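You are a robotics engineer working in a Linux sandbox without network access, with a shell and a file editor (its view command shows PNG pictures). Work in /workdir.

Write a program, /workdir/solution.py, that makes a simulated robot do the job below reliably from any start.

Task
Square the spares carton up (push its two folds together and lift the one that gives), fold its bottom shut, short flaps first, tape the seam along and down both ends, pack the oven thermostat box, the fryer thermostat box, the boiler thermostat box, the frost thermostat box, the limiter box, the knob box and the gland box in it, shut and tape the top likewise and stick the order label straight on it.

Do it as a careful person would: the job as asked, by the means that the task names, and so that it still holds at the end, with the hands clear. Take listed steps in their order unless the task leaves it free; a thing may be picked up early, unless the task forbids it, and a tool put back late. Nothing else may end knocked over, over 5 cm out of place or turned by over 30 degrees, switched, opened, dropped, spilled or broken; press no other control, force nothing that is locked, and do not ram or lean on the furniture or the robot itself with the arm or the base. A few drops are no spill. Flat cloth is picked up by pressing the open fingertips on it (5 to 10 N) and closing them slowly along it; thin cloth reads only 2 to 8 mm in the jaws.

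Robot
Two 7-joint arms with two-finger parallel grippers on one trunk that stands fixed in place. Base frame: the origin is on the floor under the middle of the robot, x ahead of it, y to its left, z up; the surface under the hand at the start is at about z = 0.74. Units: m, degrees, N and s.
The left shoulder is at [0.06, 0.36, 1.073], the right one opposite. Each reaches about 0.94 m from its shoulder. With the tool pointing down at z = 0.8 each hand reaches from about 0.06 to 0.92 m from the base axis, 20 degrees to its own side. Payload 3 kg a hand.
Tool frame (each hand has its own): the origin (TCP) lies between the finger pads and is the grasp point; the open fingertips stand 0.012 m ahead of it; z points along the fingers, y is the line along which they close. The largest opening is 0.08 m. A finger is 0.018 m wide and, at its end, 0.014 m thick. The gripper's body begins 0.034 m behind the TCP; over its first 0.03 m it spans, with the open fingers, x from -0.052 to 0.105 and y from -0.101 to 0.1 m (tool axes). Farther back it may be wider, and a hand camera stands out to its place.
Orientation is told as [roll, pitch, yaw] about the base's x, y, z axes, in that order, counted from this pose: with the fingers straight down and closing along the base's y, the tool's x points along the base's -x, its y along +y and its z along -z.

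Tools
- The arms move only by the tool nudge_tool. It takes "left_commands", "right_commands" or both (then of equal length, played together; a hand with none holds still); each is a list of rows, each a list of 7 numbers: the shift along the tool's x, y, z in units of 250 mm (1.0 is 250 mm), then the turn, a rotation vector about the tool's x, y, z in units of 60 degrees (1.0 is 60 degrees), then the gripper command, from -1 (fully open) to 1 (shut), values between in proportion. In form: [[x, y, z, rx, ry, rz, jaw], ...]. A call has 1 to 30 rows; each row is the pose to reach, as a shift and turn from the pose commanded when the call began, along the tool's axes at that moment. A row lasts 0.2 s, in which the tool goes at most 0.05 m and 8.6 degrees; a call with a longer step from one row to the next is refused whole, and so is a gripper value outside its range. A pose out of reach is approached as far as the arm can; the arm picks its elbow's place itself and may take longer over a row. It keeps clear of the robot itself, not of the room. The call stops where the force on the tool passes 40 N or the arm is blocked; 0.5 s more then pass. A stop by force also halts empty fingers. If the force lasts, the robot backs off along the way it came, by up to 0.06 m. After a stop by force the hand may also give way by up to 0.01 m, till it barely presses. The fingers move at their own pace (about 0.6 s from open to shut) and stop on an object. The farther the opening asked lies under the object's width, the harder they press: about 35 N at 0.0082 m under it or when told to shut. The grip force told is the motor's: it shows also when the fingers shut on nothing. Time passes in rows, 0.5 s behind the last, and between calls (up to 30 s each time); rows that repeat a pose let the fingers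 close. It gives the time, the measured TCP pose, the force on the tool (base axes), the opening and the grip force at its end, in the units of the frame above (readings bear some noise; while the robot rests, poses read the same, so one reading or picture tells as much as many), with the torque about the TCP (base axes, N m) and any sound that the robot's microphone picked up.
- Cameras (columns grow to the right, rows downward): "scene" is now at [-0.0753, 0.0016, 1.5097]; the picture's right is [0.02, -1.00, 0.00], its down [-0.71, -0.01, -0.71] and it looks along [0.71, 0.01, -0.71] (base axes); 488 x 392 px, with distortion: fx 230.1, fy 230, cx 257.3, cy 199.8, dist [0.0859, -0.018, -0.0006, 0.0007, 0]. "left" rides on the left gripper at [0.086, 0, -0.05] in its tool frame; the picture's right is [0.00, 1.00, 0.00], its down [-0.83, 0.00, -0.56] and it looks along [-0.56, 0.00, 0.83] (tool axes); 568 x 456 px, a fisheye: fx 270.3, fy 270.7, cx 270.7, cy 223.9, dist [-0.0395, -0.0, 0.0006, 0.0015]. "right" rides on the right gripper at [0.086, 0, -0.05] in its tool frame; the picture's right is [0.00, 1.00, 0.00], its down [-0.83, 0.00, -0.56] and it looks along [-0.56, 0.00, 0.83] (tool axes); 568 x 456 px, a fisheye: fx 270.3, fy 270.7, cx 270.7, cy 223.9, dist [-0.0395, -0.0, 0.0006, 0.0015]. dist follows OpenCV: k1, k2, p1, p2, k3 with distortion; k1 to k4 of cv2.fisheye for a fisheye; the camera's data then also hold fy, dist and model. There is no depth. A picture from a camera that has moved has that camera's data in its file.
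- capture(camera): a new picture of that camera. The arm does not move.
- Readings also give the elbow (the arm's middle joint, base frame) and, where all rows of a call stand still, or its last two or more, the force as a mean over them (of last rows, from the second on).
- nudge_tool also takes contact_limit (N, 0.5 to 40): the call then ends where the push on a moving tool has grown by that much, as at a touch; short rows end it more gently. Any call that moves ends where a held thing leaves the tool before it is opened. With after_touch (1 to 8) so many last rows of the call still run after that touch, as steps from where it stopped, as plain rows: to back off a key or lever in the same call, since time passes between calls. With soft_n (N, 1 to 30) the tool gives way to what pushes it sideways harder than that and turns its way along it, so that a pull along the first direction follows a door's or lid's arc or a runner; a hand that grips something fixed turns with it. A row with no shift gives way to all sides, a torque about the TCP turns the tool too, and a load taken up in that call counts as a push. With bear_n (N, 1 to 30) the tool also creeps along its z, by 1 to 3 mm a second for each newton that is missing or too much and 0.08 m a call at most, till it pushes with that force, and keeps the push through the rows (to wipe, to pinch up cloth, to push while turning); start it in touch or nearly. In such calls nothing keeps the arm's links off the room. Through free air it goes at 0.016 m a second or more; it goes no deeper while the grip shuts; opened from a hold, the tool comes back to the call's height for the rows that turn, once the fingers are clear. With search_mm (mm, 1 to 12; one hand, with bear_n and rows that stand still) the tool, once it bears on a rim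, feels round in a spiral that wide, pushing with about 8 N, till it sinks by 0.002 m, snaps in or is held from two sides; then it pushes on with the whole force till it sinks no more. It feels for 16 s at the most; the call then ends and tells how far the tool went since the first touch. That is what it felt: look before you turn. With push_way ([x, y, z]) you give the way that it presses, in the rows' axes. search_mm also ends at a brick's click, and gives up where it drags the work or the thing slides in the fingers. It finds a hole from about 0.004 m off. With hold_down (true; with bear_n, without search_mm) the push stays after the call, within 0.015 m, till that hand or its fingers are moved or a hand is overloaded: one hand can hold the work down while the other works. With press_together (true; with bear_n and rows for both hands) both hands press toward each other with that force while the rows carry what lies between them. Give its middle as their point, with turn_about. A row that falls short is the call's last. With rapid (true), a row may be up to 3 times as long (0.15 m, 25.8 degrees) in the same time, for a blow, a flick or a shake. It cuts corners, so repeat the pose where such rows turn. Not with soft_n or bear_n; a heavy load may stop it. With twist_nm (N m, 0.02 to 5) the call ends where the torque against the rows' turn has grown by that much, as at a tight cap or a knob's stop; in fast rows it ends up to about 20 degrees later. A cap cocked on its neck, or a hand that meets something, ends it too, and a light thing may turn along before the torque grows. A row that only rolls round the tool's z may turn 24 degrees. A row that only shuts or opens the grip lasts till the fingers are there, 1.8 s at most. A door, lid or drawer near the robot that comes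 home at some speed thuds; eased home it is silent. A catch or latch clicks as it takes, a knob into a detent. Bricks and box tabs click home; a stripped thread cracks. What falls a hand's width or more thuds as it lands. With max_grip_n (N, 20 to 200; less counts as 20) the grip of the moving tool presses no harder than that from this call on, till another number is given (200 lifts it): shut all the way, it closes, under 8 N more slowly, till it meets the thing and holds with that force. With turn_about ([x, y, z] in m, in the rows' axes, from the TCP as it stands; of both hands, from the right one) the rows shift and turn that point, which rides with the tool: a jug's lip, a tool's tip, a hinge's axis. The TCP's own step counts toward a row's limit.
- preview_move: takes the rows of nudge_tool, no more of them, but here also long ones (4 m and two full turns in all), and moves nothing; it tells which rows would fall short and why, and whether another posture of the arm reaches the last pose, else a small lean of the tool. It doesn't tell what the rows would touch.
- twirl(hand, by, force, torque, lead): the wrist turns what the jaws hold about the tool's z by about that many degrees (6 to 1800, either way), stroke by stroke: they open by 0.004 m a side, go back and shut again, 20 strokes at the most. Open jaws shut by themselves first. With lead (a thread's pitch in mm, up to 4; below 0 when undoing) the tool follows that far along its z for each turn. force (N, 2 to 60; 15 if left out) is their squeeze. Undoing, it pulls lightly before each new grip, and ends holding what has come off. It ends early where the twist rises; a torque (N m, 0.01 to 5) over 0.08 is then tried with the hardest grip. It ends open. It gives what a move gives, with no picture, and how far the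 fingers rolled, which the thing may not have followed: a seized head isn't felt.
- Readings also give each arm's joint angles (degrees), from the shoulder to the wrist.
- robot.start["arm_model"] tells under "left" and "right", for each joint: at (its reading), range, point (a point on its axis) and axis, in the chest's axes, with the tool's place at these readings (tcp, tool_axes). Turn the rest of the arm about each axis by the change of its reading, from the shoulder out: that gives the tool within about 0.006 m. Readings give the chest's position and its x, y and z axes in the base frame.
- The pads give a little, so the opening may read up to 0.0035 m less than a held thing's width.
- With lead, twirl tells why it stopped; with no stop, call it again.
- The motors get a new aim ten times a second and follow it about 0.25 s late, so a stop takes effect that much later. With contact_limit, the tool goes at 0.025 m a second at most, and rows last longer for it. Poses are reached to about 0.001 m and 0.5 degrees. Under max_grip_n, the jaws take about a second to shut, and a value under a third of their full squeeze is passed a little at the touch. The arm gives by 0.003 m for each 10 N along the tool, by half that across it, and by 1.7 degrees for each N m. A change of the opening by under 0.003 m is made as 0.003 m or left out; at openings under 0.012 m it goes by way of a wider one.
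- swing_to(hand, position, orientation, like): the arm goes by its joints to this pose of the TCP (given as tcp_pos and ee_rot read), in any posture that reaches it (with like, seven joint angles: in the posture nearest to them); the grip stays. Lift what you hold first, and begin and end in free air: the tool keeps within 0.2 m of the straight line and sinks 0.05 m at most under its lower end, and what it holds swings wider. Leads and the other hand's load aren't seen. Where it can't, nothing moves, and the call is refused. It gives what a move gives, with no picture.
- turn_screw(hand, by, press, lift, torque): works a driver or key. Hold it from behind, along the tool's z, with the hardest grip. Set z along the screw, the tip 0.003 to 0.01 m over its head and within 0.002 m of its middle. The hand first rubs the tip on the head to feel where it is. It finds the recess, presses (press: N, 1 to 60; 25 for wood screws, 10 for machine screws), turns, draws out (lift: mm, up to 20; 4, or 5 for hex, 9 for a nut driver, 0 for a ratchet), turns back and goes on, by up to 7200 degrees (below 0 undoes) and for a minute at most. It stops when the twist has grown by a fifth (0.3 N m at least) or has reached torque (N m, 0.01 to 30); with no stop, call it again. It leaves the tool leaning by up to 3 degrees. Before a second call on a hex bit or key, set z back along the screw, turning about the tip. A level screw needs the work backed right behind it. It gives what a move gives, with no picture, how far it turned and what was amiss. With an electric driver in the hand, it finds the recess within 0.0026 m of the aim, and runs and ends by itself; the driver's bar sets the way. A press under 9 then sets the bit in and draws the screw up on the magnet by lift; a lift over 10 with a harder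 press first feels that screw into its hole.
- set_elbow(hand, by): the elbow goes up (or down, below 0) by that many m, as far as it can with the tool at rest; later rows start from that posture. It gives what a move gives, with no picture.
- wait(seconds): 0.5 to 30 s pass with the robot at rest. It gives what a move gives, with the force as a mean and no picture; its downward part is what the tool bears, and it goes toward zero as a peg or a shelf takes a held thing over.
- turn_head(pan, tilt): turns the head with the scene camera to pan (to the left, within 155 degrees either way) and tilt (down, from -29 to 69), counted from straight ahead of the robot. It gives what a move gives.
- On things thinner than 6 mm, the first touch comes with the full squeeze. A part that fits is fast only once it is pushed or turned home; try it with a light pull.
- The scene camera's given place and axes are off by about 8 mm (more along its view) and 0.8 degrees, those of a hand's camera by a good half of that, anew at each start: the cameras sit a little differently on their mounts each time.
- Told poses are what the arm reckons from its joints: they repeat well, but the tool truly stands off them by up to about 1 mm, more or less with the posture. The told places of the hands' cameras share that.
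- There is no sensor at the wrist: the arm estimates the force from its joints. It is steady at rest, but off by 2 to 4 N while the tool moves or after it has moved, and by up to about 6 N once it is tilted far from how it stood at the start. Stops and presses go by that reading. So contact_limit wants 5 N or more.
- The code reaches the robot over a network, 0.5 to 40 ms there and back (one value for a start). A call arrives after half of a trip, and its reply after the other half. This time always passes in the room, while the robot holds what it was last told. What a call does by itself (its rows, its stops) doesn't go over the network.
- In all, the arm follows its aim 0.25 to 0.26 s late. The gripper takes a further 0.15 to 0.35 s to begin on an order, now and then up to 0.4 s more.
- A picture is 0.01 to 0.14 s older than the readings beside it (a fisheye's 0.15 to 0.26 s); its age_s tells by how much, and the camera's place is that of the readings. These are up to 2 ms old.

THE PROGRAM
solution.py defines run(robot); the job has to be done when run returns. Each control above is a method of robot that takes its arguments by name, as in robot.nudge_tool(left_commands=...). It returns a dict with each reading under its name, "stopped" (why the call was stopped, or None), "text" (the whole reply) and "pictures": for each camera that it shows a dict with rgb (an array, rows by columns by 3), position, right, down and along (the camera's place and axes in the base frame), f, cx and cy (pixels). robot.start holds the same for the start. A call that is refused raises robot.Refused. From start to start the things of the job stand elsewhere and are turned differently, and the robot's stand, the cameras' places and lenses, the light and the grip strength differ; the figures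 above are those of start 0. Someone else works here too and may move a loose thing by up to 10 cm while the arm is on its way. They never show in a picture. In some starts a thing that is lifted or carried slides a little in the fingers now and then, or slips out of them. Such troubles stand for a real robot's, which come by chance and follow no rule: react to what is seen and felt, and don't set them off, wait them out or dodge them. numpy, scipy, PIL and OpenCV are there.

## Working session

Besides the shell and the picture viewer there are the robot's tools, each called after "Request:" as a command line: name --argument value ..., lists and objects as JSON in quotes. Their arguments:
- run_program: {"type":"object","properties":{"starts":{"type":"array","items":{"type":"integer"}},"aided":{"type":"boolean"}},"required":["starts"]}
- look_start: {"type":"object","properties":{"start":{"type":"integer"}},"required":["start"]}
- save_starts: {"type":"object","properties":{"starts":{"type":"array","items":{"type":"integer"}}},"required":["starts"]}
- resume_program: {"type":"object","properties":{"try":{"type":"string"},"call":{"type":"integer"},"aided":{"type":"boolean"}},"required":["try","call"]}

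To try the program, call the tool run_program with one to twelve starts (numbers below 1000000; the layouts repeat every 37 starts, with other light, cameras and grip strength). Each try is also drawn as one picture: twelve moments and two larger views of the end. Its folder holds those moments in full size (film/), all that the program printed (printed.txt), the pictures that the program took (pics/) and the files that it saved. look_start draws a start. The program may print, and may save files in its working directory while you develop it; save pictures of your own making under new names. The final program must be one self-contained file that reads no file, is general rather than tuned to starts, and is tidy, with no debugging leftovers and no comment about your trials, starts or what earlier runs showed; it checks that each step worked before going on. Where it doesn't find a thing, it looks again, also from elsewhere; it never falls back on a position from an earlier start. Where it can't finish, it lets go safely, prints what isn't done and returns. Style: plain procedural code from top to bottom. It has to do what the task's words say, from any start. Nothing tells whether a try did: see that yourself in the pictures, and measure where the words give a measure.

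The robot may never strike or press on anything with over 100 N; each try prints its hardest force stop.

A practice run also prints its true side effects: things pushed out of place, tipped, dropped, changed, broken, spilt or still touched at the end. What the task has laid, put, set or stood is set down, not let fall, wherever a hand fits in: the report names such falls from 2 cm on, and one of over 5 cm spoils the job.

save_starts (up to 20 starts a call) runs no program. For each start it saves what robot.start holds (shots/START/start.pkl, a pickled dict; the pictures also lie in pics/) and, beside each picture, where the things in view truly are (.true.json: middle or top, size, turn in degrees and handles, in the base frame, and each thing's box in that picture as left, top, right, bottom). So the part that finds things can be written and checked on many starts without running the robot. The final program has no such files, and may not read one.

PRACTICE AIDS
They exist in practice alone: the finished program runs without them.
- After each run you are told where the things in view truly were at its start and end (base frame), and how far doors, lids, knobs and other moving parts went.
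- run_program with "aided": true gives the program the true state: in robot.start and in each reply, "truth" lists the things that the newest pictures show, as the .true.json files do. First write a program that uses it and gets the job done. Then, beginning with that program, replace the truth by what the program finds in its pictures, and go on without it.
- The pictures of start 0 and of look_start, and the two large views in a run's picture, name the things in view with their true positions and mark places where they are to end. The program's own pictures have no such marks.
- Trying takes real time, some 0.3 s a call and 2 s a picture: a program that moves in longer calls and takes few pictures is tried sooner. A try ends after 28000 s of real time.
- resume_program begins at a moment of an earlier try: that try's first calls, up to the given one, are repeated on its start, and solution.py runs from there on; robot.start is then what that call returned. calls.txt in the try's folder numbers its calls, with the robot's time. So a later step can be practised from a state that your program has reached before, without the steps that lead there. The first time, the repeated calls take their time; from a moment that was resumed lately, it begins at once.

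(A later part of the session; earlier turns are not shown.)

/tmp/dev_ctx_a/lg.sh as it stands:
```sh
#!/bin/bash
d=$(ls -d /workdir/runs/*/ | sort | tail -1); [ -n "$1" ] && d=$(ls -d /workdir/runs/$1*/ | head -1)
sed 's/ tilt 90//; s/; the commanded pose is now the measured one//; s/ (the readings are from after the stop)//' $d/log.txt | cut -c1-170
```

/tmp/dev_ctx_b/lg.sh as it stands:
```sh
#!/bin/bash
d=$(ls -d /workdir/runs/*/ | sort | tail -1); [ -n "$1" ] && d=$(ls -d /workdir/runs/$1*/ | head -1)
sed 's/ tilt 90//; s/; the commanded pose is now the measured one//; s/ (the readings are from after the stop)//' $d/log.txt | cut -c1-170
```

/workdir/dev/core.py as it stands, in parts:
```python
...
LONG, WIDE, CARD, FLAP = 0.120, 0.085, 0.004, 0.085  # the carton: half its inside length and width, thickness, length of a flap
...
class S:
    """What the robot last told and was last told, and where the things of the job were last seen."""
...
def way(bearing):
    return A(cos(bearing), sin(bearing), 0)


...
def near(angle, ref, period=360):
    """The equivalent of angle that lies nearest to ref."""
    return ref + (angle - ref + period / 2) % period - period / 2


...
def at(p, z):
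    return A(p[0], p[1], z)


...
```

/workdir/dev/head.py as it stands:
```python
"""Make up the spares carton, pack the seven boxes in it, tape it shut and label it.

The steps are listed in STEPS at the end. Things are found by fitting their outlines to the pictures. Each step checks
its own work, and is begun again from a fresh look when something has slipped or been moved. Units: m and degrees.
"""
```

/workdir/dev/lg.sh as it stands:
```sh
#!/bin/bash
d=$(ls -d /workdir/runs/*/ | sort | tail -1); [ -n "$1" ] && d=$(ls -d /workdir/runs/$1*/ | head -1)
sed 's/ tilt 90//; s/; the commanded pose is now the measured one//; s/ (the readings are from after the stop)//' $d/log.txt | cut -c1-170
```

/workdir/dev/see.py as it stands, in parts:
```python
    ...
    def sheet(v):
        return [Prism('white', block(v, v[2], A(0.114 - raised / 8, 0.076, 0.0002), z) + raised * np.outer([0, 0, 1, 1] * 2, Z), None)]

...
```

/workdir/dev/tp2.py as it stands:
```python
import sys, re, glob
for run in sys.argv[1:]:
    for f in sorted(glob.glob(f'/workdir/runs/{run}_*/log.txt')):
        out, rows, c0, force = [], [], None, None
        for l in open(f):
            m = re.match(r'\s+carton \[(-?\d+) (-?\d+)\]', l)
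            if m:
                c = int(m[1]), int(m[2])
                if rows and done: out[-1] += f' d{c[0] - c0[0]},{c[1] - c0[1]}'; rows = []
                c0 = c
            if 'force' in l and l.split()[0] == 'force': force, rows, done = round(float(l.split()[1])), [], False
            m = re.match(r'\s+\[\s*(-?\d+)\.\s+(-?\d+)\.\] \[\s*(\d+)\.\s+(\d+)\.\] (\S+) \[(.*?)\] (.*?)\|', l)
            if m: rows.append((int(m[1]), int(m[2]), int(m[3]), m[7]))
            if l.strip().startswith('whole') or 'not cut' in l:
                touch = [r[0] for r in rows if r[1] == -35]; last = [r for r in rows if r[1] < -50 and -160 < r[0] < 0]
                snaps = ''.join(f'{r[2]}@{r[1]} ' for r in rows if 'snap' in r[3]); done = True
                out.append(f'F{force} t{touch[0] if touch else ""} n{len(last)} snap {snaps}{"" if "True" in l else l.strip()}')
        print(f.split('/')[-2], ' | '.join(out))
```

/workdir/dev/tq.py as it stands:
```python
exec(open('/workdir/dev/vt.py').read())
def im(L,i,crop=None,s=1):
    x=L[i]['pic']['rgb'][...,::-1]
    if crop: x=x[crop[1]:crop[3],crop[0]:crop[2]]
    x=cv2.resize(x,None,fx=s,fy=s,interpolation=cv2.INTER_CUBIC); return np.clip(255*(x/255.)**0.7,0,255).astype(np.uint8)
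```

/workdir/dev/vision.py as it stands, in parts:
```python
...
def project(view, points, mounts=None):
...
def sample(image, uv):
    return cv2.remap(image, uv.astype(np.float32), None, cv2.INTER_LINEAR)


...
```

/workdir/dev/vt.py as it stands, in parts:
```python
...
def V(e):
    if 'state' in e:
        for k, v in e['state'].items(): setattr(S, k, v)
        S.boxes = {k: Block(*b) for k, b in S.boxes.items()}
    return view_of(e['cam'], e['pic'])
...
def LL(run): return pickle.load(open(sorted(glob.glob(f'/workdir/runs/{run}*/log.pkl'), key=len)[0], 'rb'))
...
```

Request:
run_program --starts '[323,328,311,333,403,335,336,337,338,339]' --aided true

```text
start 323: the program ran to its end; ended at 988 s after 506 calls; force stops 0; side effects: none; picture: runs/134_start323/film.png
truly, at the start (base frame, m): spares carton middle [0.652, 0.045, 0.742], turned -88.0 degrees; oven thermostat box middle [0.528, 0.219, 0.76], turned -133.0 degrees; spares carton inside top [0.607, 0.043, 0.828], turned -88.0 degrees; fryer thermostat box middle [0.617, 0.406, 0.76], turned 111.0 degrees; boiler thermostat box middle [0.763, 0.25, 0.76], turned -146.0 degrees; frost thermostat box middle [0.516, 0.363, 0.76], turned 178.0 degrees; limiter box middle [0.633, 0.246, 0.758], turned 60.0 degrees; knob box middle [0.85, 0.401, 0.761], turned 31.0 degrees; gland box middle [0.723, 0.354, 0.755], turned -3.0 degrees; order label middle [0.754, -0.518, 0.815], turned -89.0 degrees; spares carton back bottom flap middle [0.566, -0.129, 0.752], turned to 0.0 degrees (shut 90.0, open 0.0); spares carton front bottom flap middle [0.558, 0.041, 0.742], turned to 0.0 degrees (shut 90.0, open 0.0); spares carton left bottom flap middle [0.561, 0.076, 0.749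], turned to 0.0 degrees (shut 90.0, open 0.0); spares carton back wall middle [0.659, -0.125, 0.752], turned to 178.0 degrees (shut 90.0, open 0.0); spares carton left wall middle [0.65, 0.08, 0.749], turned to 2.0 degrees (shut 90.0, open 0.0); spares carton back top flap middle [0.753, -0.121, 0.752], turned to 0.0 degrees (shut 90.0, open 0.0)
truly, at the end (base frame, m): spares carton middle [0.634, 0.077, 0.792], turned 0.0 degrees; order label middle [0.637, -0.052, 0.845], turned -89.0 degrees
truly, parts that move: spares carton back bottom flap turns from 90 (shut) to 0 (open) degrees: 0 at the start, 0 to 90.3 on the way, 90 at the end; spares carton front bottom flap turns from 90 (shut) to 0 (open) degrees: 0 at the start, 0 to 90.3 on the way, 90 at the end; spares carton left bottom flap turns from 90 (shut) to 0 (open) degrees: 0 at the start, 0 to 99.5 on the way, 89.7 at the end; spares carton back wall turns from 90 (shut) to 0 (open) degrees: 178 at the start, 45 to 178 on the way, 90.2 at the end; spares carton left wall turns from 90 (shut) to 0 (open) degrees: 2 at the start, 2 to 135 on the way, 89.8 at the end; spares carton back top flap turns from 90 (shut) to 0 (open) degrees: 0 at the start, -25.4 to 90.3 on the way, 90.2 at the end; spares carton left top flap turns from 90 (shut) to 0 (open) degrees: 0 at the start, 0 to 99.6 on the way, 89.9 at the end; spares carton front top flap turns from 90 (shut) to 0 (open) degrees: 0 at the start, -24.6 to 90.3 on the way, 90.2 at the end
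The label lies 1.0 degrees off the seam.
The carton is packed, taped and labelled.

start 328: the program ran to its end; ended at 1043 s after 537 calls; force stops 0; side effects: none; picture: runs/134_start328/film.png
truly, at the start (base frame, m): spares carton middle [0.591, 0.005, 0.742], turned -94.0 degrees; oven thermostat box middle [0.638, 0.363, 0.76], turned 100.0 degrees; spares carton inside top [0.547, 0.008, 0.828], turned -94.0 degrees; fryer thermostat box middle [0.588, 0.461, 0.76], turned 32.0 degrees; boiler thermostat box middle [0.747, 0.29, 0.76], turned 154.0 degrees; frost thermostat box middle [0.561, 0.205, 0.76], turned 85.0 degrees; limiter box middle [0.653, 0.232, 0.758], turned -22.0 degrees; knob box middle [0.842, 0.367, 0.761], turned -179.0 degrees; gland box middle [0.756, 0.195, 0.755], turned 172.0 degrees; order label middle [0.601, -0.522, 0.815], turned -84.0 degrees; spares carton back wall middle [0.579, -0.165, 0.752], turned to 178.0 degrees (shut 90.0, open 0.0); spares carton back top flap middle [0.672, -0.172, 0.752], turned to 0.0 degrees (shut 90.0, open 0.0); spares carton back bottom flap middle [0.485, -0.158, 0.752], turned to 0.0 degrees (shut 90.0, open 0.0); red tape gun middle [0.65, -0.349, 0.769], turned -9.0 degrees; spares carton front top flap middle [0.685, -0.002, 0.742], turned to 0.0 degrees (shut 90.0, open 0.0); spares carton left wall middle [0.594, 0.04, 0.749], turned to 2.0 degrees (shut 90.0, open 0.0)
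truly, at the end (base frame, m): spares carton middle [0.634, 0.078, 0.792], turned 0.0 degrees; order label middle [0.635, -0.054, 0.845], turned -89.0 degrees; label feeder middle [0.627, -0.519, 0.777], turned -84.0 degrees; red tape gun middle [0.658, -0.341, 0.769], turned -10.0 degrees
truly, parts that move: spares carton back wall turns from 90 (shut) to 0 (open) degrees: 178 at the start, 45 to 178 on the way, 90.1 at the end; spares carton back top flap turns from 90 (shut) to 0 (open) degrees: 0 at the start, -25.1 to 90.3 on the way, 90.2 at the end; spares carton back bottom flap turns from 90 (shut) to 0 (open) degrees: 0 at the start, 0 to 90.3 on the way, 90 at the end; spares carton front top flap turns from 90 (shut) to 0 (open) degrees: 0 at the start, -24.8 to 90.3 on the way, 90.2 at the end; spares carton left wall turns from 90 (shut) to 0 (open) degrees: 2 at the start, 2 to 135 on the way, 89.9 at the end; spares carton left bottom flap turns from 90 (shut) to 0 (open) degrees: 0 at the start, 0 to 99.2 on the way, 89.8 at the end; spares carton front bottom flap turns from 90 (shut) to 0 (open) degrees: 0 at the start, 0 to 90.3 on the way, 90.1 at the end; spares carton left top flap turns from 90 (shut) to 0 (open) degrees: 0 at the start, 0 to 99.6 on the way, 89.9 at the end
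The label lies 0.6 degrees off the seam.
The carton is packed, taped and labelled.

start 311: the program ran to its end; ended at 1195 s after 625 calls; force stops 0; side effects: none; picture: runs/134_start311/film.png
truly, at the start (base frame, m): spares carton middle [0.596, 0.093, 0.742], turned -91.0 degrees; oven thermostat box middle [0.589, 0.273, 0.76], turned 132.0 degrees; spares carton inside top [0.551, 0.093, 0.828], turned -91.0 degrees; fryer thermostat box middle [0.806, 0.154, 0.76], turned 94.0 degrees; boiler thermostat box middle [0.893, 0.397, 0.76], turned -54.0 degrees; frost thermostat box middle [0.532, 0.437, 0.76], turned -115.0 degrees; limiter box middle [0.695, 0.413, 0.758], turned -22.0 degrees; knob box middle [0.907, 0.304, 0.761], turned 151.0 degrees; gland box middle [0.793, 0.44, 0.755], turned 161.0 degrees; order label middle [0.675, -0.435, 0.815], turned -90.0 degrees; spares carton left bottom flap middle [0.506, 0.129, 0.749], turned to 0.0 degrees (shut 90.0, open 0.0); spares carton back bottom flap middle [0.501, -0.076, 0.752], turned to 0.0 degrees (shut 90.0, open 0.0); spares carton front bottom flap middle [0.502, 0.093, 0.742], turned to 0.0 degrees (shut 90.0, open 0.0); spares carton left wall middle [0.596, 0.128, 0.749], turned to 2.0 degrees (shut 90.0, open 0.0); spares carton back wall middle [0.594, -0.077, 0.752], turned to 178.0 degrees (shut 90.0, open 0.0); spares carton left top flap middle [0.686, 0.127, 0.749], turned to 0.0 degrees (shut 90.0, open 0.0)
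truly, at the end (base frame, m): spares carton middle [0.633, 0.107, 0.792], turned 1.0 degrees; order label middle [0.636, -0.025, 0.845], turned -88.0 degrees; label feeder middle [0.701, -0.435, 0.777], turned -90.0 degrees
truly, parts that move: spares carton left bottom flap turns from 90 (shut) to 0 (open) degrees: 0 at the start, 0 to 99.7 on the way, 89.8 at the end; spares carton back bottom flap turns from 90 (shut) to 0 (open) degrees: 0 at the start, 0 to 90.3 on the way, 90 at the end; spares carton front bottom flap turns from 90 (shut) to 0 (open) degrees: 0 at the start, 0 to 90.3 on the way, 90.1 at the end; spares carton left wall turns from 90 (shut) to 0 (open) degrees: 2 at the start, 2 to 135 on the way, 89.9 at the end; spares carton back wall turns from 90 (shut) to 0 (open) degrees: 178 at the start, 45 to 178 on the way, 90.1 at the end; spares carton left top flap turns from 90 (shut) to 0 (open) degrees: 0 at the start, 0 to 99.4 on the way, 89.9 at the end; spares carton front top flap turns from 90 (shut) to 0 (open) degrees: 0 at the start, -24.4 to 90.3 on the way, 90.2 at the end; spares carton back top flap turns from 90 (shut) to 0 (open) degrees: 0 at the start, -24.8 to 90.3 on the way, 90.2 at the end
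The oven thermostat box: the oven thermostat box is not in the jaws
The boiler thermostat box: stopped in row 25 (left hand): the held thing left the tool; the commanded pose is now the measured one
The boiler thermostat box: stopped in row 4 (left hand): the held thing left the tool; the commanded pose is now the measured one
The limiter box: stopped in row 4 (left hand): the held thing left the tool; the commanded pose is now the measured one
The knob box: stopped in row 19 (left hand): the held thing left the tool; the commanded pose is now the measured one
tape_seam: stopped in row 6 (right hand): the held thing left the tool; the commanded pose is now the measured one
The label lies 0.8 degrees off the seam.
The carton is packed, taped and labelled.

start 333: the program ran to its end; ended at 984 s after 501 calls; force stops 0; side effects: none; picture: runs/134_start333/film.png
truly, at the start (base frame, m): spares carton middle [0.614, 0.095, 0.742], turned -76.0 degrees; oven thermostat box middle [0.598, 0.542, 0.76], turned 138.0 degrees; spares carton inside top [0.571, 0.084, 0.828], turned -76.0 degrees; fryer thermostat box middle [0.742, 0.318, 0.76], turned -119.0 degrees; boiler thermostat box middle [0.825, 0.161, 0.76], turned -1.0 degrees; frost thermostat box middle [0.636, 0.304, 0.76], turned -44.0 degrees; limiter box middle [0.703, 0.478, 0.758], turned -31.0 degrees; knob box middle [0.598, 0.409, 0.761], turned -1.0 degrees; gland box middle [0.783, 0.556, 0.755], turned -95.0 degrees; order label middle [0.607, -0.458, 0.815], turned -95.0 degrees; spares carton back bottom flap middle [0.564, -0.093, 0.752], turned to 0.0 degrees (shut 90.0, open 0.0); spares carton front bottom flap middle [0.523, 0.072, 0.742], turned to 0.0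 degrees (shut 90.0, open 0.0); spares carton left bottom flap middle [0.518, 0.107, 0.749], turned to 0.0 degrees (shut 90.0, open 0.0); spares carton back wall middle [0.655, -0.07, 0.752], turned to 178.0 degrees (shut 90.0, open 0.0); spares carton left wall middle [0.605, 0.129, 0.749], turned to 2.0 degrees (shut 90.0, open 0.0)
truly, at the end (base frame, m): spares carton middle [0.637, 0.077, 0.792], turned 0.0 degrees; order label middle [0.638, -0.055, 0.845], turned -89.0 degrees; label feeder middle [0.633, -0.461, 0.777], turned -95.0 degrees
truly, parts that move: spares carton back bottom flap turns from 90 (shut) to 0 (open) degrees: 0 at the start, 0 to 90.3 on the way, 90 at the end; spares carton front bottom flap turns from 90 (shut) to 0 (open) degrees: 0 at the start, 0 to 90.3 on the way, 90.1 at the end; spares carton left bottom flap turns from 90 (shut) to 0 (open) degrees: 0 at the start, 0 to 99.1 on the way, 89.9 at the end; spares carton back wall turns from 90 (shut) to 0 (open) degrees: 178 at the start, 45 to 178 on the way, 90.3 at the end; spares carton left wall turns from 90 (shut) to 0 (open) degrees: 2 at the start, 2 to 135 on the way, 89.7 at the end; spares carton left top flap turns from 90 (shut) to 0 (open) degrees: 0 at the start, 0 to 99.6 on the way, 89.9 at the end; spares carton front top flap turns from 90 (shut) to 0 (open) degrees: 0 at the start, -24.9 to 90.3 on the way, 90.2 at the end; spares carton back top flap turns from 90 (shut) to 0 (open) degrees: 0 at the start, -25.5 to 90.3 on the way, 90.2 at the end
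The label lies 0.7 degrees off the seam.
The carton is packed, taped and labelled.

start 403: the program ran to its end; ended at 1051 s after 534 calls; force stops 0; side effects: none; picture: runs/134_start403/film.png
truly, at the start (base frame, m): oven thermostat box middle [0.521, 0.363, 0.76], turned -75.0 degrees; spares carton inside top [0.524, 0.087, 0.828], turned -89.0 degrees; fryer thermostat box middle [0.882, 0.452, 0.76], turned 143.0 degrees; boiler thermostat box middle [0.811, 0.293, 0.76], turned 160.0 degrees; frost thermostat box middle [0.699, 0.479, 0.76], turned 98.0 degrees; limiter box middle [0.649, 0.561, 0.758], turned 55.0 degrees; knob box middle [0.709, 0.3, 0.761], turned -1.0 degrees; gland box middle [0.784, 0.107, 0.755], turned -94.0 degrees; order label middle [0.615, -0.428, 0.815], turned -88.0 degrees; spares carton back bottom flap middle [0.477, -0.084, 0.752], turned to 0.0 degrees (shut 90.0, open 0.0); spares carton left bottom flap middle [0.478, 0.122, 0.749], turned to 0.0 degrees (shut 90.0, open 0.0); spares carton back wall middle [0.571, -0.082, 0.752], turned to 178.0 degrees (shut 90.0, open 0.0); spares carton front bottom flap middle [0.475, 0.086, 0.742], turned to 0.0 degrees (shut 90.0, open 0.0); spares carton left wall middle [0.568, 0.123, 0.749], turned to 2.0 degrees (shut 90.0, open 0.0); spares carton back top flap middle [0.665, -0.081, 0.752], turned to 0.0 degrees (shut 90.0, open 0.0); spares carton left top flap middle [0.658, 0.124, 0.749], turned to 0.0 degrees (shut 90.0, open 0.0)
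truly, at the end (base frame, m): spares carton middle [0.636, 0.129, 0.792], turned 0.0 degrees; order label middle [0.636, -0.001, 0.845], turned -89.0 degrees; label feeder middle [0.641, -0.427, 0.777], turned -88.0 degrees
truly, parts that move: spares carton back bottom flap turns from 90 (shut) to 0 (open) degrees: 0 at the start, 0 to 90.3 on the way, 90.1 at the end; spares carton left bottom flap turns from 90 (shut) to 0 (open) degrees: 0 at the start, 0 to 99.7 on the way, 89.7 at the end; spares carton back wall turns from 90 (shut) to 0 (open) degrees: 178 at the start, 45 to 178 on the way, 90.1 at the end; spares carton front bottom flap turns from 90 (shut) to 0 (open) degrees: 0 at the start, 0 to 90.3 on the way, 90 at the end; spares carton left wall turns from 90 (shut) to 0 (open) degrees: 2 at the start, 2 to 135 on the way, 89.9 at the end; spares carton back top flap turns from 90 (shut) to 0 (open) degrees: 0 at the start, -24.5 to 90.3 on the way, 90.2 at the end; spares carton left top flap turns from 90 (shut) to 0 (open) degrees: 0 at the start, 0 to 99.7 on the way, 89.9 at the end; spares carton front top flap turns from 90 (shut) to 0 (open) degrees: 0 at the start, -24.8 to 90.3 on the way, 90.2 at the end
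The label lies 1.3 degrees off the seam.
The carton is packed, taped and labelled.

start 335: the program ran to its end; ended at 1008 s after 522 calls; force stops 0; side effects: none; picture: runs/134_start335/film.png
truly, at the start (base frame, m): spares carton middle [0.583, 0.099, 0.742], turned -86.0 degrees; oven thermostat box middle [0.821, 0.362, 0.76], turned -31.0 degrees; spares carton inside top [0.538, 0.096, 0.828], turned -86.0 degrees; fryer thermostat box middle [0.65, 0.484, 0.76], turned -33.0 degrees; boiler thermostat box middle [0.695, 0.362, 0.76], turned -1.0 degrees; frost thermostat box middle [0.571, 0.318, 0.76], turned 117.0 degrees; limiter box middle [0.529, 0.478, 0.758], turned -30.0 degrees; knob box middle [0.765, 0.271, 0.761], turned 177.0 degrees; gland box middle [0.706, 0.586, 0.755], turned 5.0 degrees; order label middle [0.592, -0.474, 0.815], turned -62.0 degrees; spares carton back wall middle [0.594, -0.07, 0.752], turned to 178.0 degrees (shut 90.0, open 0.0); spares carton back bottom flap middle [0.5, -0.077, 0.752], turned to 0.0 degrees (shut 90.0, open 0.0); spares carton front bottom flap middle [0.489, 0.093, 0.742], turned to 0.0 degrees (shut 90.0, open 0.0); spares carton left wall middle [0.58, 0.134, 0.749], turned to 2.0 degrees (shut 90.0, open 0.0); spares carton left bottom flap middle [0.49, 0.128, 0.749], turned to 0.0 degrees (shut 90.0, open 0.0); spares carton back top flap middle [0.688, -0.064, 0.752], turned to 0.0 degrees (shut 90.0, open 0.0)
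truly, at the end (base frame, m): spares carton middle [0.637, 0.122, 0.792], turned 0.0 degrees; order label middle [0.638, -0.006, 0.845], turned -88.0 degrees; label feeder middle [0.615, -0.462, 0.777], turned -62.0 degrees
truly, parts that move: spares carton back wall turns from 90 (shut) to 0 (open) degrees: 178 at the start, 45 to 178 on the way, 90 at the end; spares carton back bottom flap turns from 90 (shut) to 0 (open) degrees: 0 at the start, 0 to 90.3 on the way, 90 at the end; spares carton front bottom flap turns from 90 (shut) to 0 (open) degrees: 0 at the start, 0 to 90.3 on the way, 90.1 at the end; spares carton left wall turns from 90 (shut) to 0 (open) degrees: 2 at the start, 2 to 135 on the way, 90 at the end; spares carton left bottom flap turns from 90 (shut) to 0 (open) degrees: 0 at the start, 0 to 99.1 on the way, 89.9 at the end; spares carton back top flap turns from 90 (shut) to 0 (open) degrees: 0 at the start, -25.4 to 90.3 on the way, 90.2 at the end; spares carton left top flap turns from 90 (shut) to 0 (open) degrees: 0 at the start, 0 to 99 on the way, 89.9 at the end; spares carton front top flap turns from 90 (shut) to 0 (open) degrees: 0 at the start, -24.4 to 90.3 on the way, 90.2 at the end
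The label lies 1.7 degrees off the seam.
The carton is packed, taped and labelled.

start 336: the program ran to its end; ended at 1056 s after 548 calls; force stops 0; side effects: none; picture: runs/134_start336/film.png
truly, at the start (base frame, m): spares carton middle [0.541, 0.021, 0.742], turned -86.0 degrees; oven thermostat box middle [0.521, 0.266, 0.76], turned -95.0 degrees; spares carton inside top [0.496, 0.018, 0.828], turned -86.0 degrees; fryer thermostat box middle [0.631, 0.237, 0.76], turned -100.0 degrees; boiler thermostat box middle [0.757, 0.014, 0.76], turned 98.0 degrees; frost thermostat box middle [0.531, 0.356, 0.76], turned -173.0 degrees; limiter box middle [0.628, 0.341, 0.758], turned 80.0 degrees; knob box middle [0.79, 0.166, 0.761], turned -110.0 degrees; gland box middle [0.755, 0.395, 0.755], turned 13.0 degrees; order label middle [0.703, -0.528, 0.815], turned -93.0 degrees; spares carton back bottom flap middle [0.46, -0.155, 0.752], turned to 0.0 degrees (shut 90.0, open 0.0); spares carton back wall middle [0.554, -0.148, 0.752], turned to 178.0 degrees (shut 90.0, open 0.0); spares carton back top flap middle [0.648, -0.141, 0.752], turned to 0.0 degrees (shut 90.0, open 0.0); spares carton front bottom flap middle [0.447, 0.014, 0.742], turned to 0.0 degrees (shut 90.0, open 0.0); spares carton left bottom flap middle [0.448, 0.049, 0.749], turned to 0.0 degrees (shut 90.0, open 0.0); spares carton left wall middle [0.538, 0.056, 0.749], turned to 2.0 degrees (shut 90.0, open 0.0)
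truly, at the end (base frame, m): spares carton middle [0.637, 0.077, 0.792], turned 0.0 degrees; order label middle [0.638, -0.054, 0.845], turned -90.0 degrees
truly, parts that move: spares carton back bottom flap turns from 90 (shut) to 0 (open) degrees: 0 at the start, 0 to 90.3 on the way, 90 at the end; spares carton back wall turns from 90 (shut) to 0 (open) degrees: 178 at the start, 45 to 178 on the way, 90.1 at the end; spares carton back top flap turns from 90 (shut) to 0 (open) degrees: 0 at the start, -25 to 90.3 on the way, 90.2 at the end; spares carton front bottom flap turns from 90 (shut) to 0 (open) degrees: 0 at the start, 0 to 90.3 on the way, 90.1 at the end; spares carton left bottom flap turns from 90 (shut) to 0 (open) degrees: 0 at the start, 0 to 99.8 on the way, 89.8 at the end; spares carton left wall turns from 90 (shut) to 0 (open) degrees: 2 at the start, 2 to 135 on the way, 89.9 at the end; spares carton left top flap turns from 90 (shut) to 0 (open) degrees: 0 at the start, 0 to 99.6 on the way, 89.9 at the end; spares carton front top flap turns from 90 (shut) to 0 (open) degrees: 0 at the start, -24.2 to 90.3 on the way, 90.2 at the end
The boiler thermostat box: stopped in row 3 (left hand): the held thing left the tool; the commanded pose is now the measured one
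The label lies 0.4 degrees off the seam.
The carton is packed, taped and labelled.

start 337: the program ran to its end; ended at 1051 s after 532 calls; force stops 0; side effects: none; picture: runs/134_start337/film.png
truly, at the start (base frame, m): spares carton middle [0.556, 0.152, 0.742], turned -86.0 degrees; oven thermostat box middle [0.8, 0.384, 0.76], turned 141.0 degrees; spares carton inside top [0.511, 0.149, 0.828], turned -86.0 degrees; fryer thermostat box middle [0.776, 0.13, 0.76], turned 116.0 degrees; boiler thermostat box middle [0.755, 0.531, 0.76], turned -60.0 degrees; frost thermostat box middle [0.582, 0.372, 0.76], turned 85.0 degrees; limiter box middle [0.548, 0.503, 0.758], turned 172.0 degrees; knob box middle [0.911, 0.407, 0.761], turned 136.0 degrees; gland box middle [0.702, 0.361, 0.755], turned -86.0 degrees; order label middle [0.75, -0.428, 0.815], turned -127.0 degrees; spares carton back wall middle [0.567, -0.017, 0.752], turned to 178.0 degrees (shut 90.0, open 0.0); spares carton back bottom flap middle [0.474, -0.024, 0.752], turned to 0.0 degrees (shut 90.0, open 0.0); spares carton back top flap middle [0.661, -0.011, 0.752], turned to 0.0 degrees (shut 90.0, open 0.0); spares carton left bottom flap middle [0.464, 0.181, 0.749], turned to 0.0 degrees (shut 90.0, open 0.0); spares carton left wall middle [0.553, 0.187, 0.749], turned to 2.0 degrees (shut 90.0, open 0.0); spares carton front bottom flap middle [0.462, 0.146, 0.742], turned to 0.0 degrees (shut 90.0, open 0.0)
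truly, at the end (base frame, m): spares carton middle [0.635, 0.114, 0.792], turned 0.0 degrees; order label middle [0.636, -0.013, 0.845], turned -89.0 degrees
truly, parts that move: spares carton back wall turns from 90 (shut) to 0 (open) degrees: 178 at the start, 45 to 178 on the way, 90.1 at the end; spares carton back bottom flap turns from 90 (shut) to 0 (open) degrees: 0 at the start, 0 to 90.3 on the way, 90 at the end; spares carton back top flap turns from 90 (shut) to 0 (open) degrees: 0 at the start, -23.9 to 90.3 on the way, 90.2 at the end; spares carton left bottom flap turns from 90 (shut) to 0 (open) degrees: 0 at the start, 0 to 99.1 on the way, 89.8 at the end; spares carton left wall turns from 90 (shut) to 0 (open) degrees: 2 at the start, 2 to 135 on the way, 89.9 at the end; spares carton front bottom flap turns from 90 (shut) to 0 (open) degrees: 0 at the start, 0 to 90.3 on the way, 90.1 at the end; spares carton left top flap turns from 90 (shut) to 0 (open) degrees: 0 at the start, 0 to 99.4 on the way, 89.9 at the end; spares carton front top flap turns from 90 (shut) to 0 (open) degrees: 0 at the start, -24.3 to 90.3 on the way, 90.2 at the end
The label lies 1.0 degrees off the seam.
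The carton is packed, taped and labelled.

start 338: the program ran to its end; ended at 1130 s after 583 calls; force stops 0; side effects: none; picture: runs/134_start338/film.png
truly, at the start (base frame, m): spares carton middle [0.635, 0.07, 0.742], turned -90.0 degrees; oven thermostat box middle [0.53, 0.245, 0.76], turned -113.0 degrees; spares carton inside top [0.59, 0.07, 0.828], turned -90.0 degrees; fryer thermostat box middle [0.645, 0.265, 0.76], turned -93.0 degrees; boiler thermostat box middle [0.841, 0.105, 0.76], turned 126.0 degrees; frost thermostat box middle [0.593, 0.42, 0.76], turned 90.0 degrees; limiter box middle [0.909, 0.337, 0.758], turned 97.0 degrees; knob box middle [0.897, 0.27, 0.761], turned -177.0 degrees; gland box middle [0.822, 0.192, 0.755], turned 82.0 degrees; order label middle [0.675, -0.485, 0.815], turned -90.0 degrees; spares carton back bottom flap middle [0.541, -0.1, 0.752], turned to 0.0 degrees (shut 90.0, open 0.0); spares carton back wall middle [0.635, -0.1, 0.752], turned to 178.0 degrees (shut 90.0, open 0.0); spares carton front bottom flap middle [0.541, 0.07, 0.742], turned to 0.0 degrees (shut 90.0, open 0.0); spares carton left bottom flap middle [0.545, 0.105, 0.749], turned to 0.0 degrees (shut 90.0, open 0.0); spares carton left wall middle [0.635, 0.105, 0.749], turned to 2.0 degrees (shut 90.0, open 0.0); spares carton back top flap middle [0.729, -0.1, 0.752], turned to 0.0 degrees (shut 90.0, open 0.0)
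truly, at the end (base frame, m): spares carton middle [0.636, 0.078, 0.792], turned 0.0 degrees; order label middle [0.636, -0.05, 0.845], turned -89.0 degrees; label feeder middle [0.701, -0.485, 0.777], turned -90.0 degrees
truly, parts that move: spares carton back bottom flap turns from 90 (shut) to 0 (open) degrees: 0 at the start, 0 to 90.3 on the way, 90 at the end; spares carton back wall turns from 90 (shut) to 0 (open) degrees: 178 at the start, 45 to 178 on the way, 90.1 at the end; spares carton front bottom flap turns from 90 (shut) to 0 (open) degrees: 0 at the start, 0 to 90.3 on the way, 90.1 at the end; spares carton left bottom flap turns from 90 (shut) to 0 (open) degrees: 0 at the start, 0 to 99.2 on the way, 89.8 at the end; spares carton left wall turns from 90 (shut) to 0 (open) degrees: 2 at the start, 2 to 135 on the way, 89.9 at the end; spares carton back top flap turns from 90 (shut) to 0 (open) degrees: 0 at the start, -24.9 to 90.3 on the way, 90.2 at the end; spares carton left top flap turns from 90 (shut) to 0 (open) degrees: 0 at the start, 0 to 99.6 on the way, 89.9 at the end; spares carton front top flap turns from 90 (shut) to 0 (open) degrees: 0 at the start, -24.7 to 90.3 on the way, 90.2 at the end
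The boiler thermostat box: stopped in row 3 (left hand): the force on the tool changed by as much as was asked; the commanded pose now lies on the row's line, as far along as the tool got
The knob box: stopped in row 4 (left hand): the force on the tool changed by as much as was asked; the commanded pose now lies on the row's line, as far along as the tool got
The knob box: stopped in row 4 (left hand): the force on the tool changed by as much as was asked; the commanded pose now lies on the row's line, as far along as the tool got
The label lies 0.7 degrees off the seam.
The carton is packed, taped and labelled.

start 339: the program ran to its end; ended at 1103 s after 570 calls; force stops 0; side effects: none; picture: runs/134_start339/film.png
truly, at the start (base frame, m): spares carton middle [0.683, -0.003, 0.742], turned -92.0 degrees; oven thermostat box middle [0.537, 0.28, 0.76], turned -145.0 degrees; spares carton inside top [0.638, -0.001, 0.828], turned -92.0 degrees; fryer thermostat box middle [0.883, 0.213, 0.76], turned 69.0 degrees; boiler thermostat box middle [0.739, 0.399, 0.76], turned 72.0 degrees; frost thermostat box middle [0.656, 0.215, 0.76], turned 89.0 degrees; limiter box middle [0.558, 0.438, 0.758], turned 122.0 degrees; knob box middle [0.767, 0.223, 0.761], turned -102.0 degrees; gland box middle [0.868, 0.377, 0.755], turned 125.0 degrees; order label middle [0.564, -0.545, 0.815], turned -73.0 degrees; spares carton back bottom flap middle [0.582, -0.169, 0.752], turned to 0.0 degrees (shut 90.0, open 0.0); spares carton right bottom flap middle [0.585, -0.205, 0.745], turned to -0.0 degrees (shut 90.0, open 0.0); spares carton back wall middle [0.676, -0.173, 0.752], turned to 178.0 degrees (shut 90.0, open 0.0); spares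 carton front bottom flap middle [0.589, 0.0, 0.742], turned to 0.0 degrees (shut 90.0, open 0.0); spares carton left bottom flap middle [0.594, 0.035, 0.749], turned to 0.0 degrees (shut 90.0, open 0.0); spares carton left wall middle [0.684, 0.032, 0.749], turned to 2.0 degrees (shut 90.0, open 0.0)
truly, at the end (base frame, m): spares carton middle [0.635, 0.077, 0.792], turned 0.0 degrees; order label middle [0.636, -0.054, 0.845], turned -89.0 degrees; label feeder middle [0.589, -0.537, 0.777], turned -73.0 degrees
truly, parts that move: spares carton back bottom flap turns from 90 (shut) to 0 (open) degrees: 0 at the start, 0 to 90.3 on the way, 90 at the end; spares carton right bottom flap turns from 90 (shut) to 0 (open) degrees: -0 at the start, -0 to 99.5 on the way, 89.7 at the end; spares carton back wall turns from 90 (shut) to 0 (open) degrees: 178 at the start, 45 to 178 on the way, 90.1 at the end; spares carton front bottom flap turns from 90 (shut) to 0 (open) degrees: 0 at the start, 0 to 90.3 on the way, 90 at the end; spares carton left bottom flap turns from 90 (shut) to 0 (open) degrees: 0 at the start, 0 to 99.3 on the way, 89.9 at the end; spares carton left wall turns from 90 (shut) to 0 (open) degrees: 2 at the start, 2 to 135 on the way, 89.9 at the end; spares carton left top flap turns from 90 (shut) to 0 (open) degrees: 0 at the start, 0 to 99.4 on the way, 89.9 at the end; spares carton front top flap turns from 90 (shut) to 0 (open) degrees: 0 at the start, -24.7 to 90.3 on the way, 90.2 at the end
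put_gun_back: stopped in row 16 (right hand): the held thing left the tool; the commanded pose is now the measured one
The oven thermostat box: stopped in row 4 (left hand): the held thing left the tool; the commanded pose is now the measured one
The label lies 1.0 degrees off the seam.
The carton is packed, taped and labelled.
```

```bash
cd /workdir/dev; python3 tp2.py 134; for d in /workdir/runs/134_*; do s=$(basename $d); echo -n "${s#134_start} "; ./lg.sh $s | grep 'gla\[' | tail -1 | sed 's/\][0-9]*\/[0-9]*/]/g'; done; grep -h "^   seam" /workdir/runs/134_*/log.txt | awk '{print $2,$3,$4}' | sort | uniq -c
```

```text
134_start311 F21 t-134 n4 snap 40@-53  d0,0 | F21 t-134 n4 snap 62@-51 40@-53  d0,0
134_start323 F20 t-134 n4 snap 40@-53  d0,-1 | F20 t-134 n4 snap 3@-8 62@-51 40@-53  d0,0
134_start328 F23 t-134 n4 snap 40@-53  d1,0 | F22 t-134 n4 snap 3@-8 62@-51 40@-53  d0,1
134_start333 F40 t-134 n4 snap 40@-53  d0,2 | F40 t-133 n4 snap 62@-51 44@-52 40@-53  d0,1
134_start335 F29 t-136 n4 snap 40@-53  d-1,1 | F29 t-136 n4 snap 3@-52 3@-8 62@-51 48@-52 40@-53  d0,-1
134_start336 F40 t-134 n4 snap 40@-53  d1,0 | F40 t-134 n4 snap 62@-51 48@-52 44@-52 40@-53  d0,0
134_start337 F23 t-134 n4 snap 40@-53  d0,-1 | F23 t-133 n4 snap 3@-8 62@-51 40@-53  d0,-1
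134_start338 F39 t-133 n4 snap 40@-53  d0,0 | F39 t-133 n4 snap 40@-53  d1,0
134_start339 F28 t-134 n4 snap 40@-53  d-1,-1 | F28 t-134 n4 snap 48@-52 40@-53  d-1,0
134_start403 F36 t-134 n4 snap 40@-53  d0,0 | F37 t-133 n4 snap 62@-51 40@-53  d0,0
311    ove[43 60 767] fry[-45 67 767] boi[44 -16 766] fro[-43 -17 766] lim[34 58 805] kno[-30 -18 807] gla[35 -17 801]
323    ove[47 64 767] fry[-47 66 767] boi[45 -15 766] fro[-43 -17 766] lim[38 58 805] kno[-33 -17 807] gla[37 -16 801]
328    ove[40 67 767] fry[-42 68 767] boi[41 -16 766] fro[-42 -16 766] lim[34 56 805] kno[-30 -17 807] gla[33 -17 801]
333    ove[43 61 767] fry[-45 61 767] boi[44 -15 765] fro[-42 -16 765] lim[35 57 805] kno[-30 -16 807] gla[37 -16 801]
335    ove[43 63 767] fry[-44 59 767] boi[43 -14 765] fro[-41 -17 766] lim[33 59 805] kno[-30 -17 807] gla[37 -15 801]
336    ove[42 62 767] fry[-46 66 767] boi[43 -15 766] fro[-42 -16 765] lim[36 58 805] kno[-31 -17 807] gla[36 -16 801]
337    ove[43 62 767] fry[-42 60 767] boi[41 -14 766] fro[-41 -17 766] lim[33 57 805] kno[-28 -18 807] gla[35 -16 801]
338    ove[46 61 767] fry[-41 69 767] boi[43 -16 766] fro[-41 -14 765] lim[35 56 805] kno[-29 -16 807] gla[35 -17 801]
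339    ove[42 61 767] fry[-44 56 767] boi[42 -15 766] fro[-41 -16 766] lim[34 58 805] kno[-29 -17 807] gla[35 -16 801]
403    ove[46 66 767] fry[-43 69 767] boi[44 -15 765] fro[-45 -16 765] lim[38 59 805] kno[-32 -16 807] gla[37 -16 801]
     20 (-0.11, 0) 1.0
     20 (-0.124, -0.012) 1.0
     20 (0.124, -0.012) 1.0
```

```bash
cd /workdir/dev; cat > /tmp/q.py <<'E'
exec(open('/workdir/dev/tq.py').read())
ims=[]
for run in ('134_start335','134_start336','134_start338','134_start328'):
    L=LL(run); es=[e for e in L if e.get('tag')=='end_is_taped'][-2:]
    for e,end in zip(es,(1,-1)):
        v=V(e); along=way(near(S.yaw,0,180)); left=np.cross(Z,along)
        s,z=np.meshgrid(np.arange(-0.09,0.09,0.0005),np.arange(0.85,0.735,-0.0005))
        P=at(S.centre,0)+end*(LONG+CARD)*along+s[...,None]*left+z[...,None]*Z
        x=sample(v.lens['rgb'],project(v,P))[...,::-1]; ims.append(np.clip(255*(x/255.)**0.6,0,255).astype(np.uint8))
sheet(ims,4)
E
python3 /tmp/q.py
```

```text
(no output)
```

View /workdir/view/a.png

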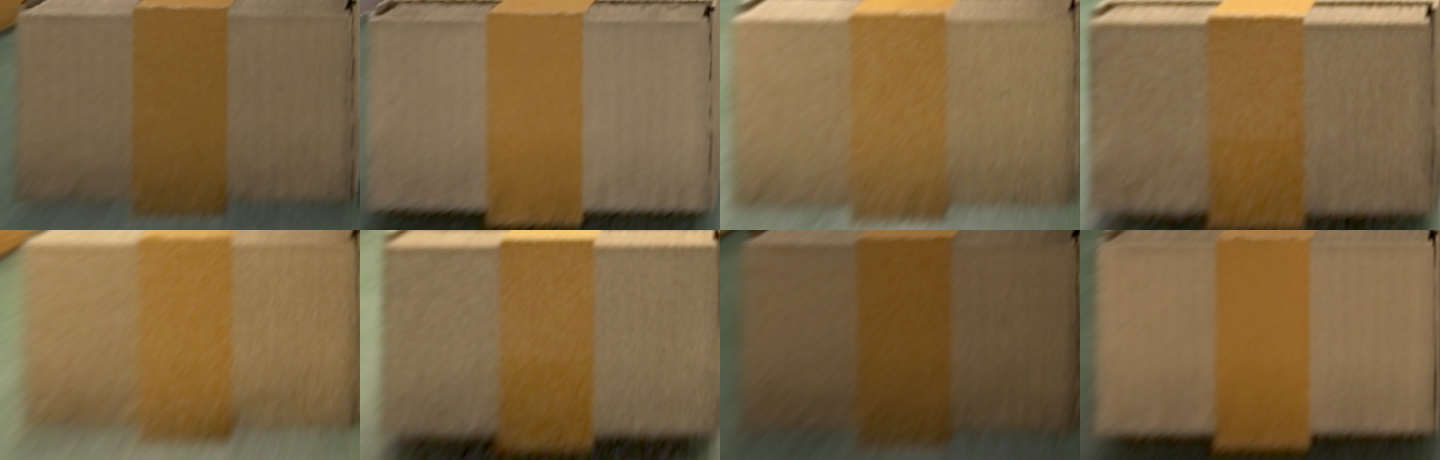

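```bash
cd /workdir/dev; ./b.py; cp /workdir/solution.py sol_135.py; diff sol_125.py sol_135.py
```

```text
unused set()
1693 lines; longest 140 ; over 140: 0
967c967
<         elif askew > 6 or off > 0.025:
---
>         elif askew > 6 or off > (0.025 if seam else 0.01):  # the tape gun only just reaches round the far end
1419c1419
<     go(left=(stand - 0.013 * Z, R), step=0.008, hold=1)
---
>     go(left=(stand - 0.008 * Z, R), step=0.008, hold=1)  # no harder, or the empty carton sways on its open flaps
1432a1433,1436
>     early = 0.002 - wall - touch
>     if early > 0.004:  # the gun has crept out of the jaws by that much
>         roller[0] -= early
>         now[0] = touch = touch + early
```

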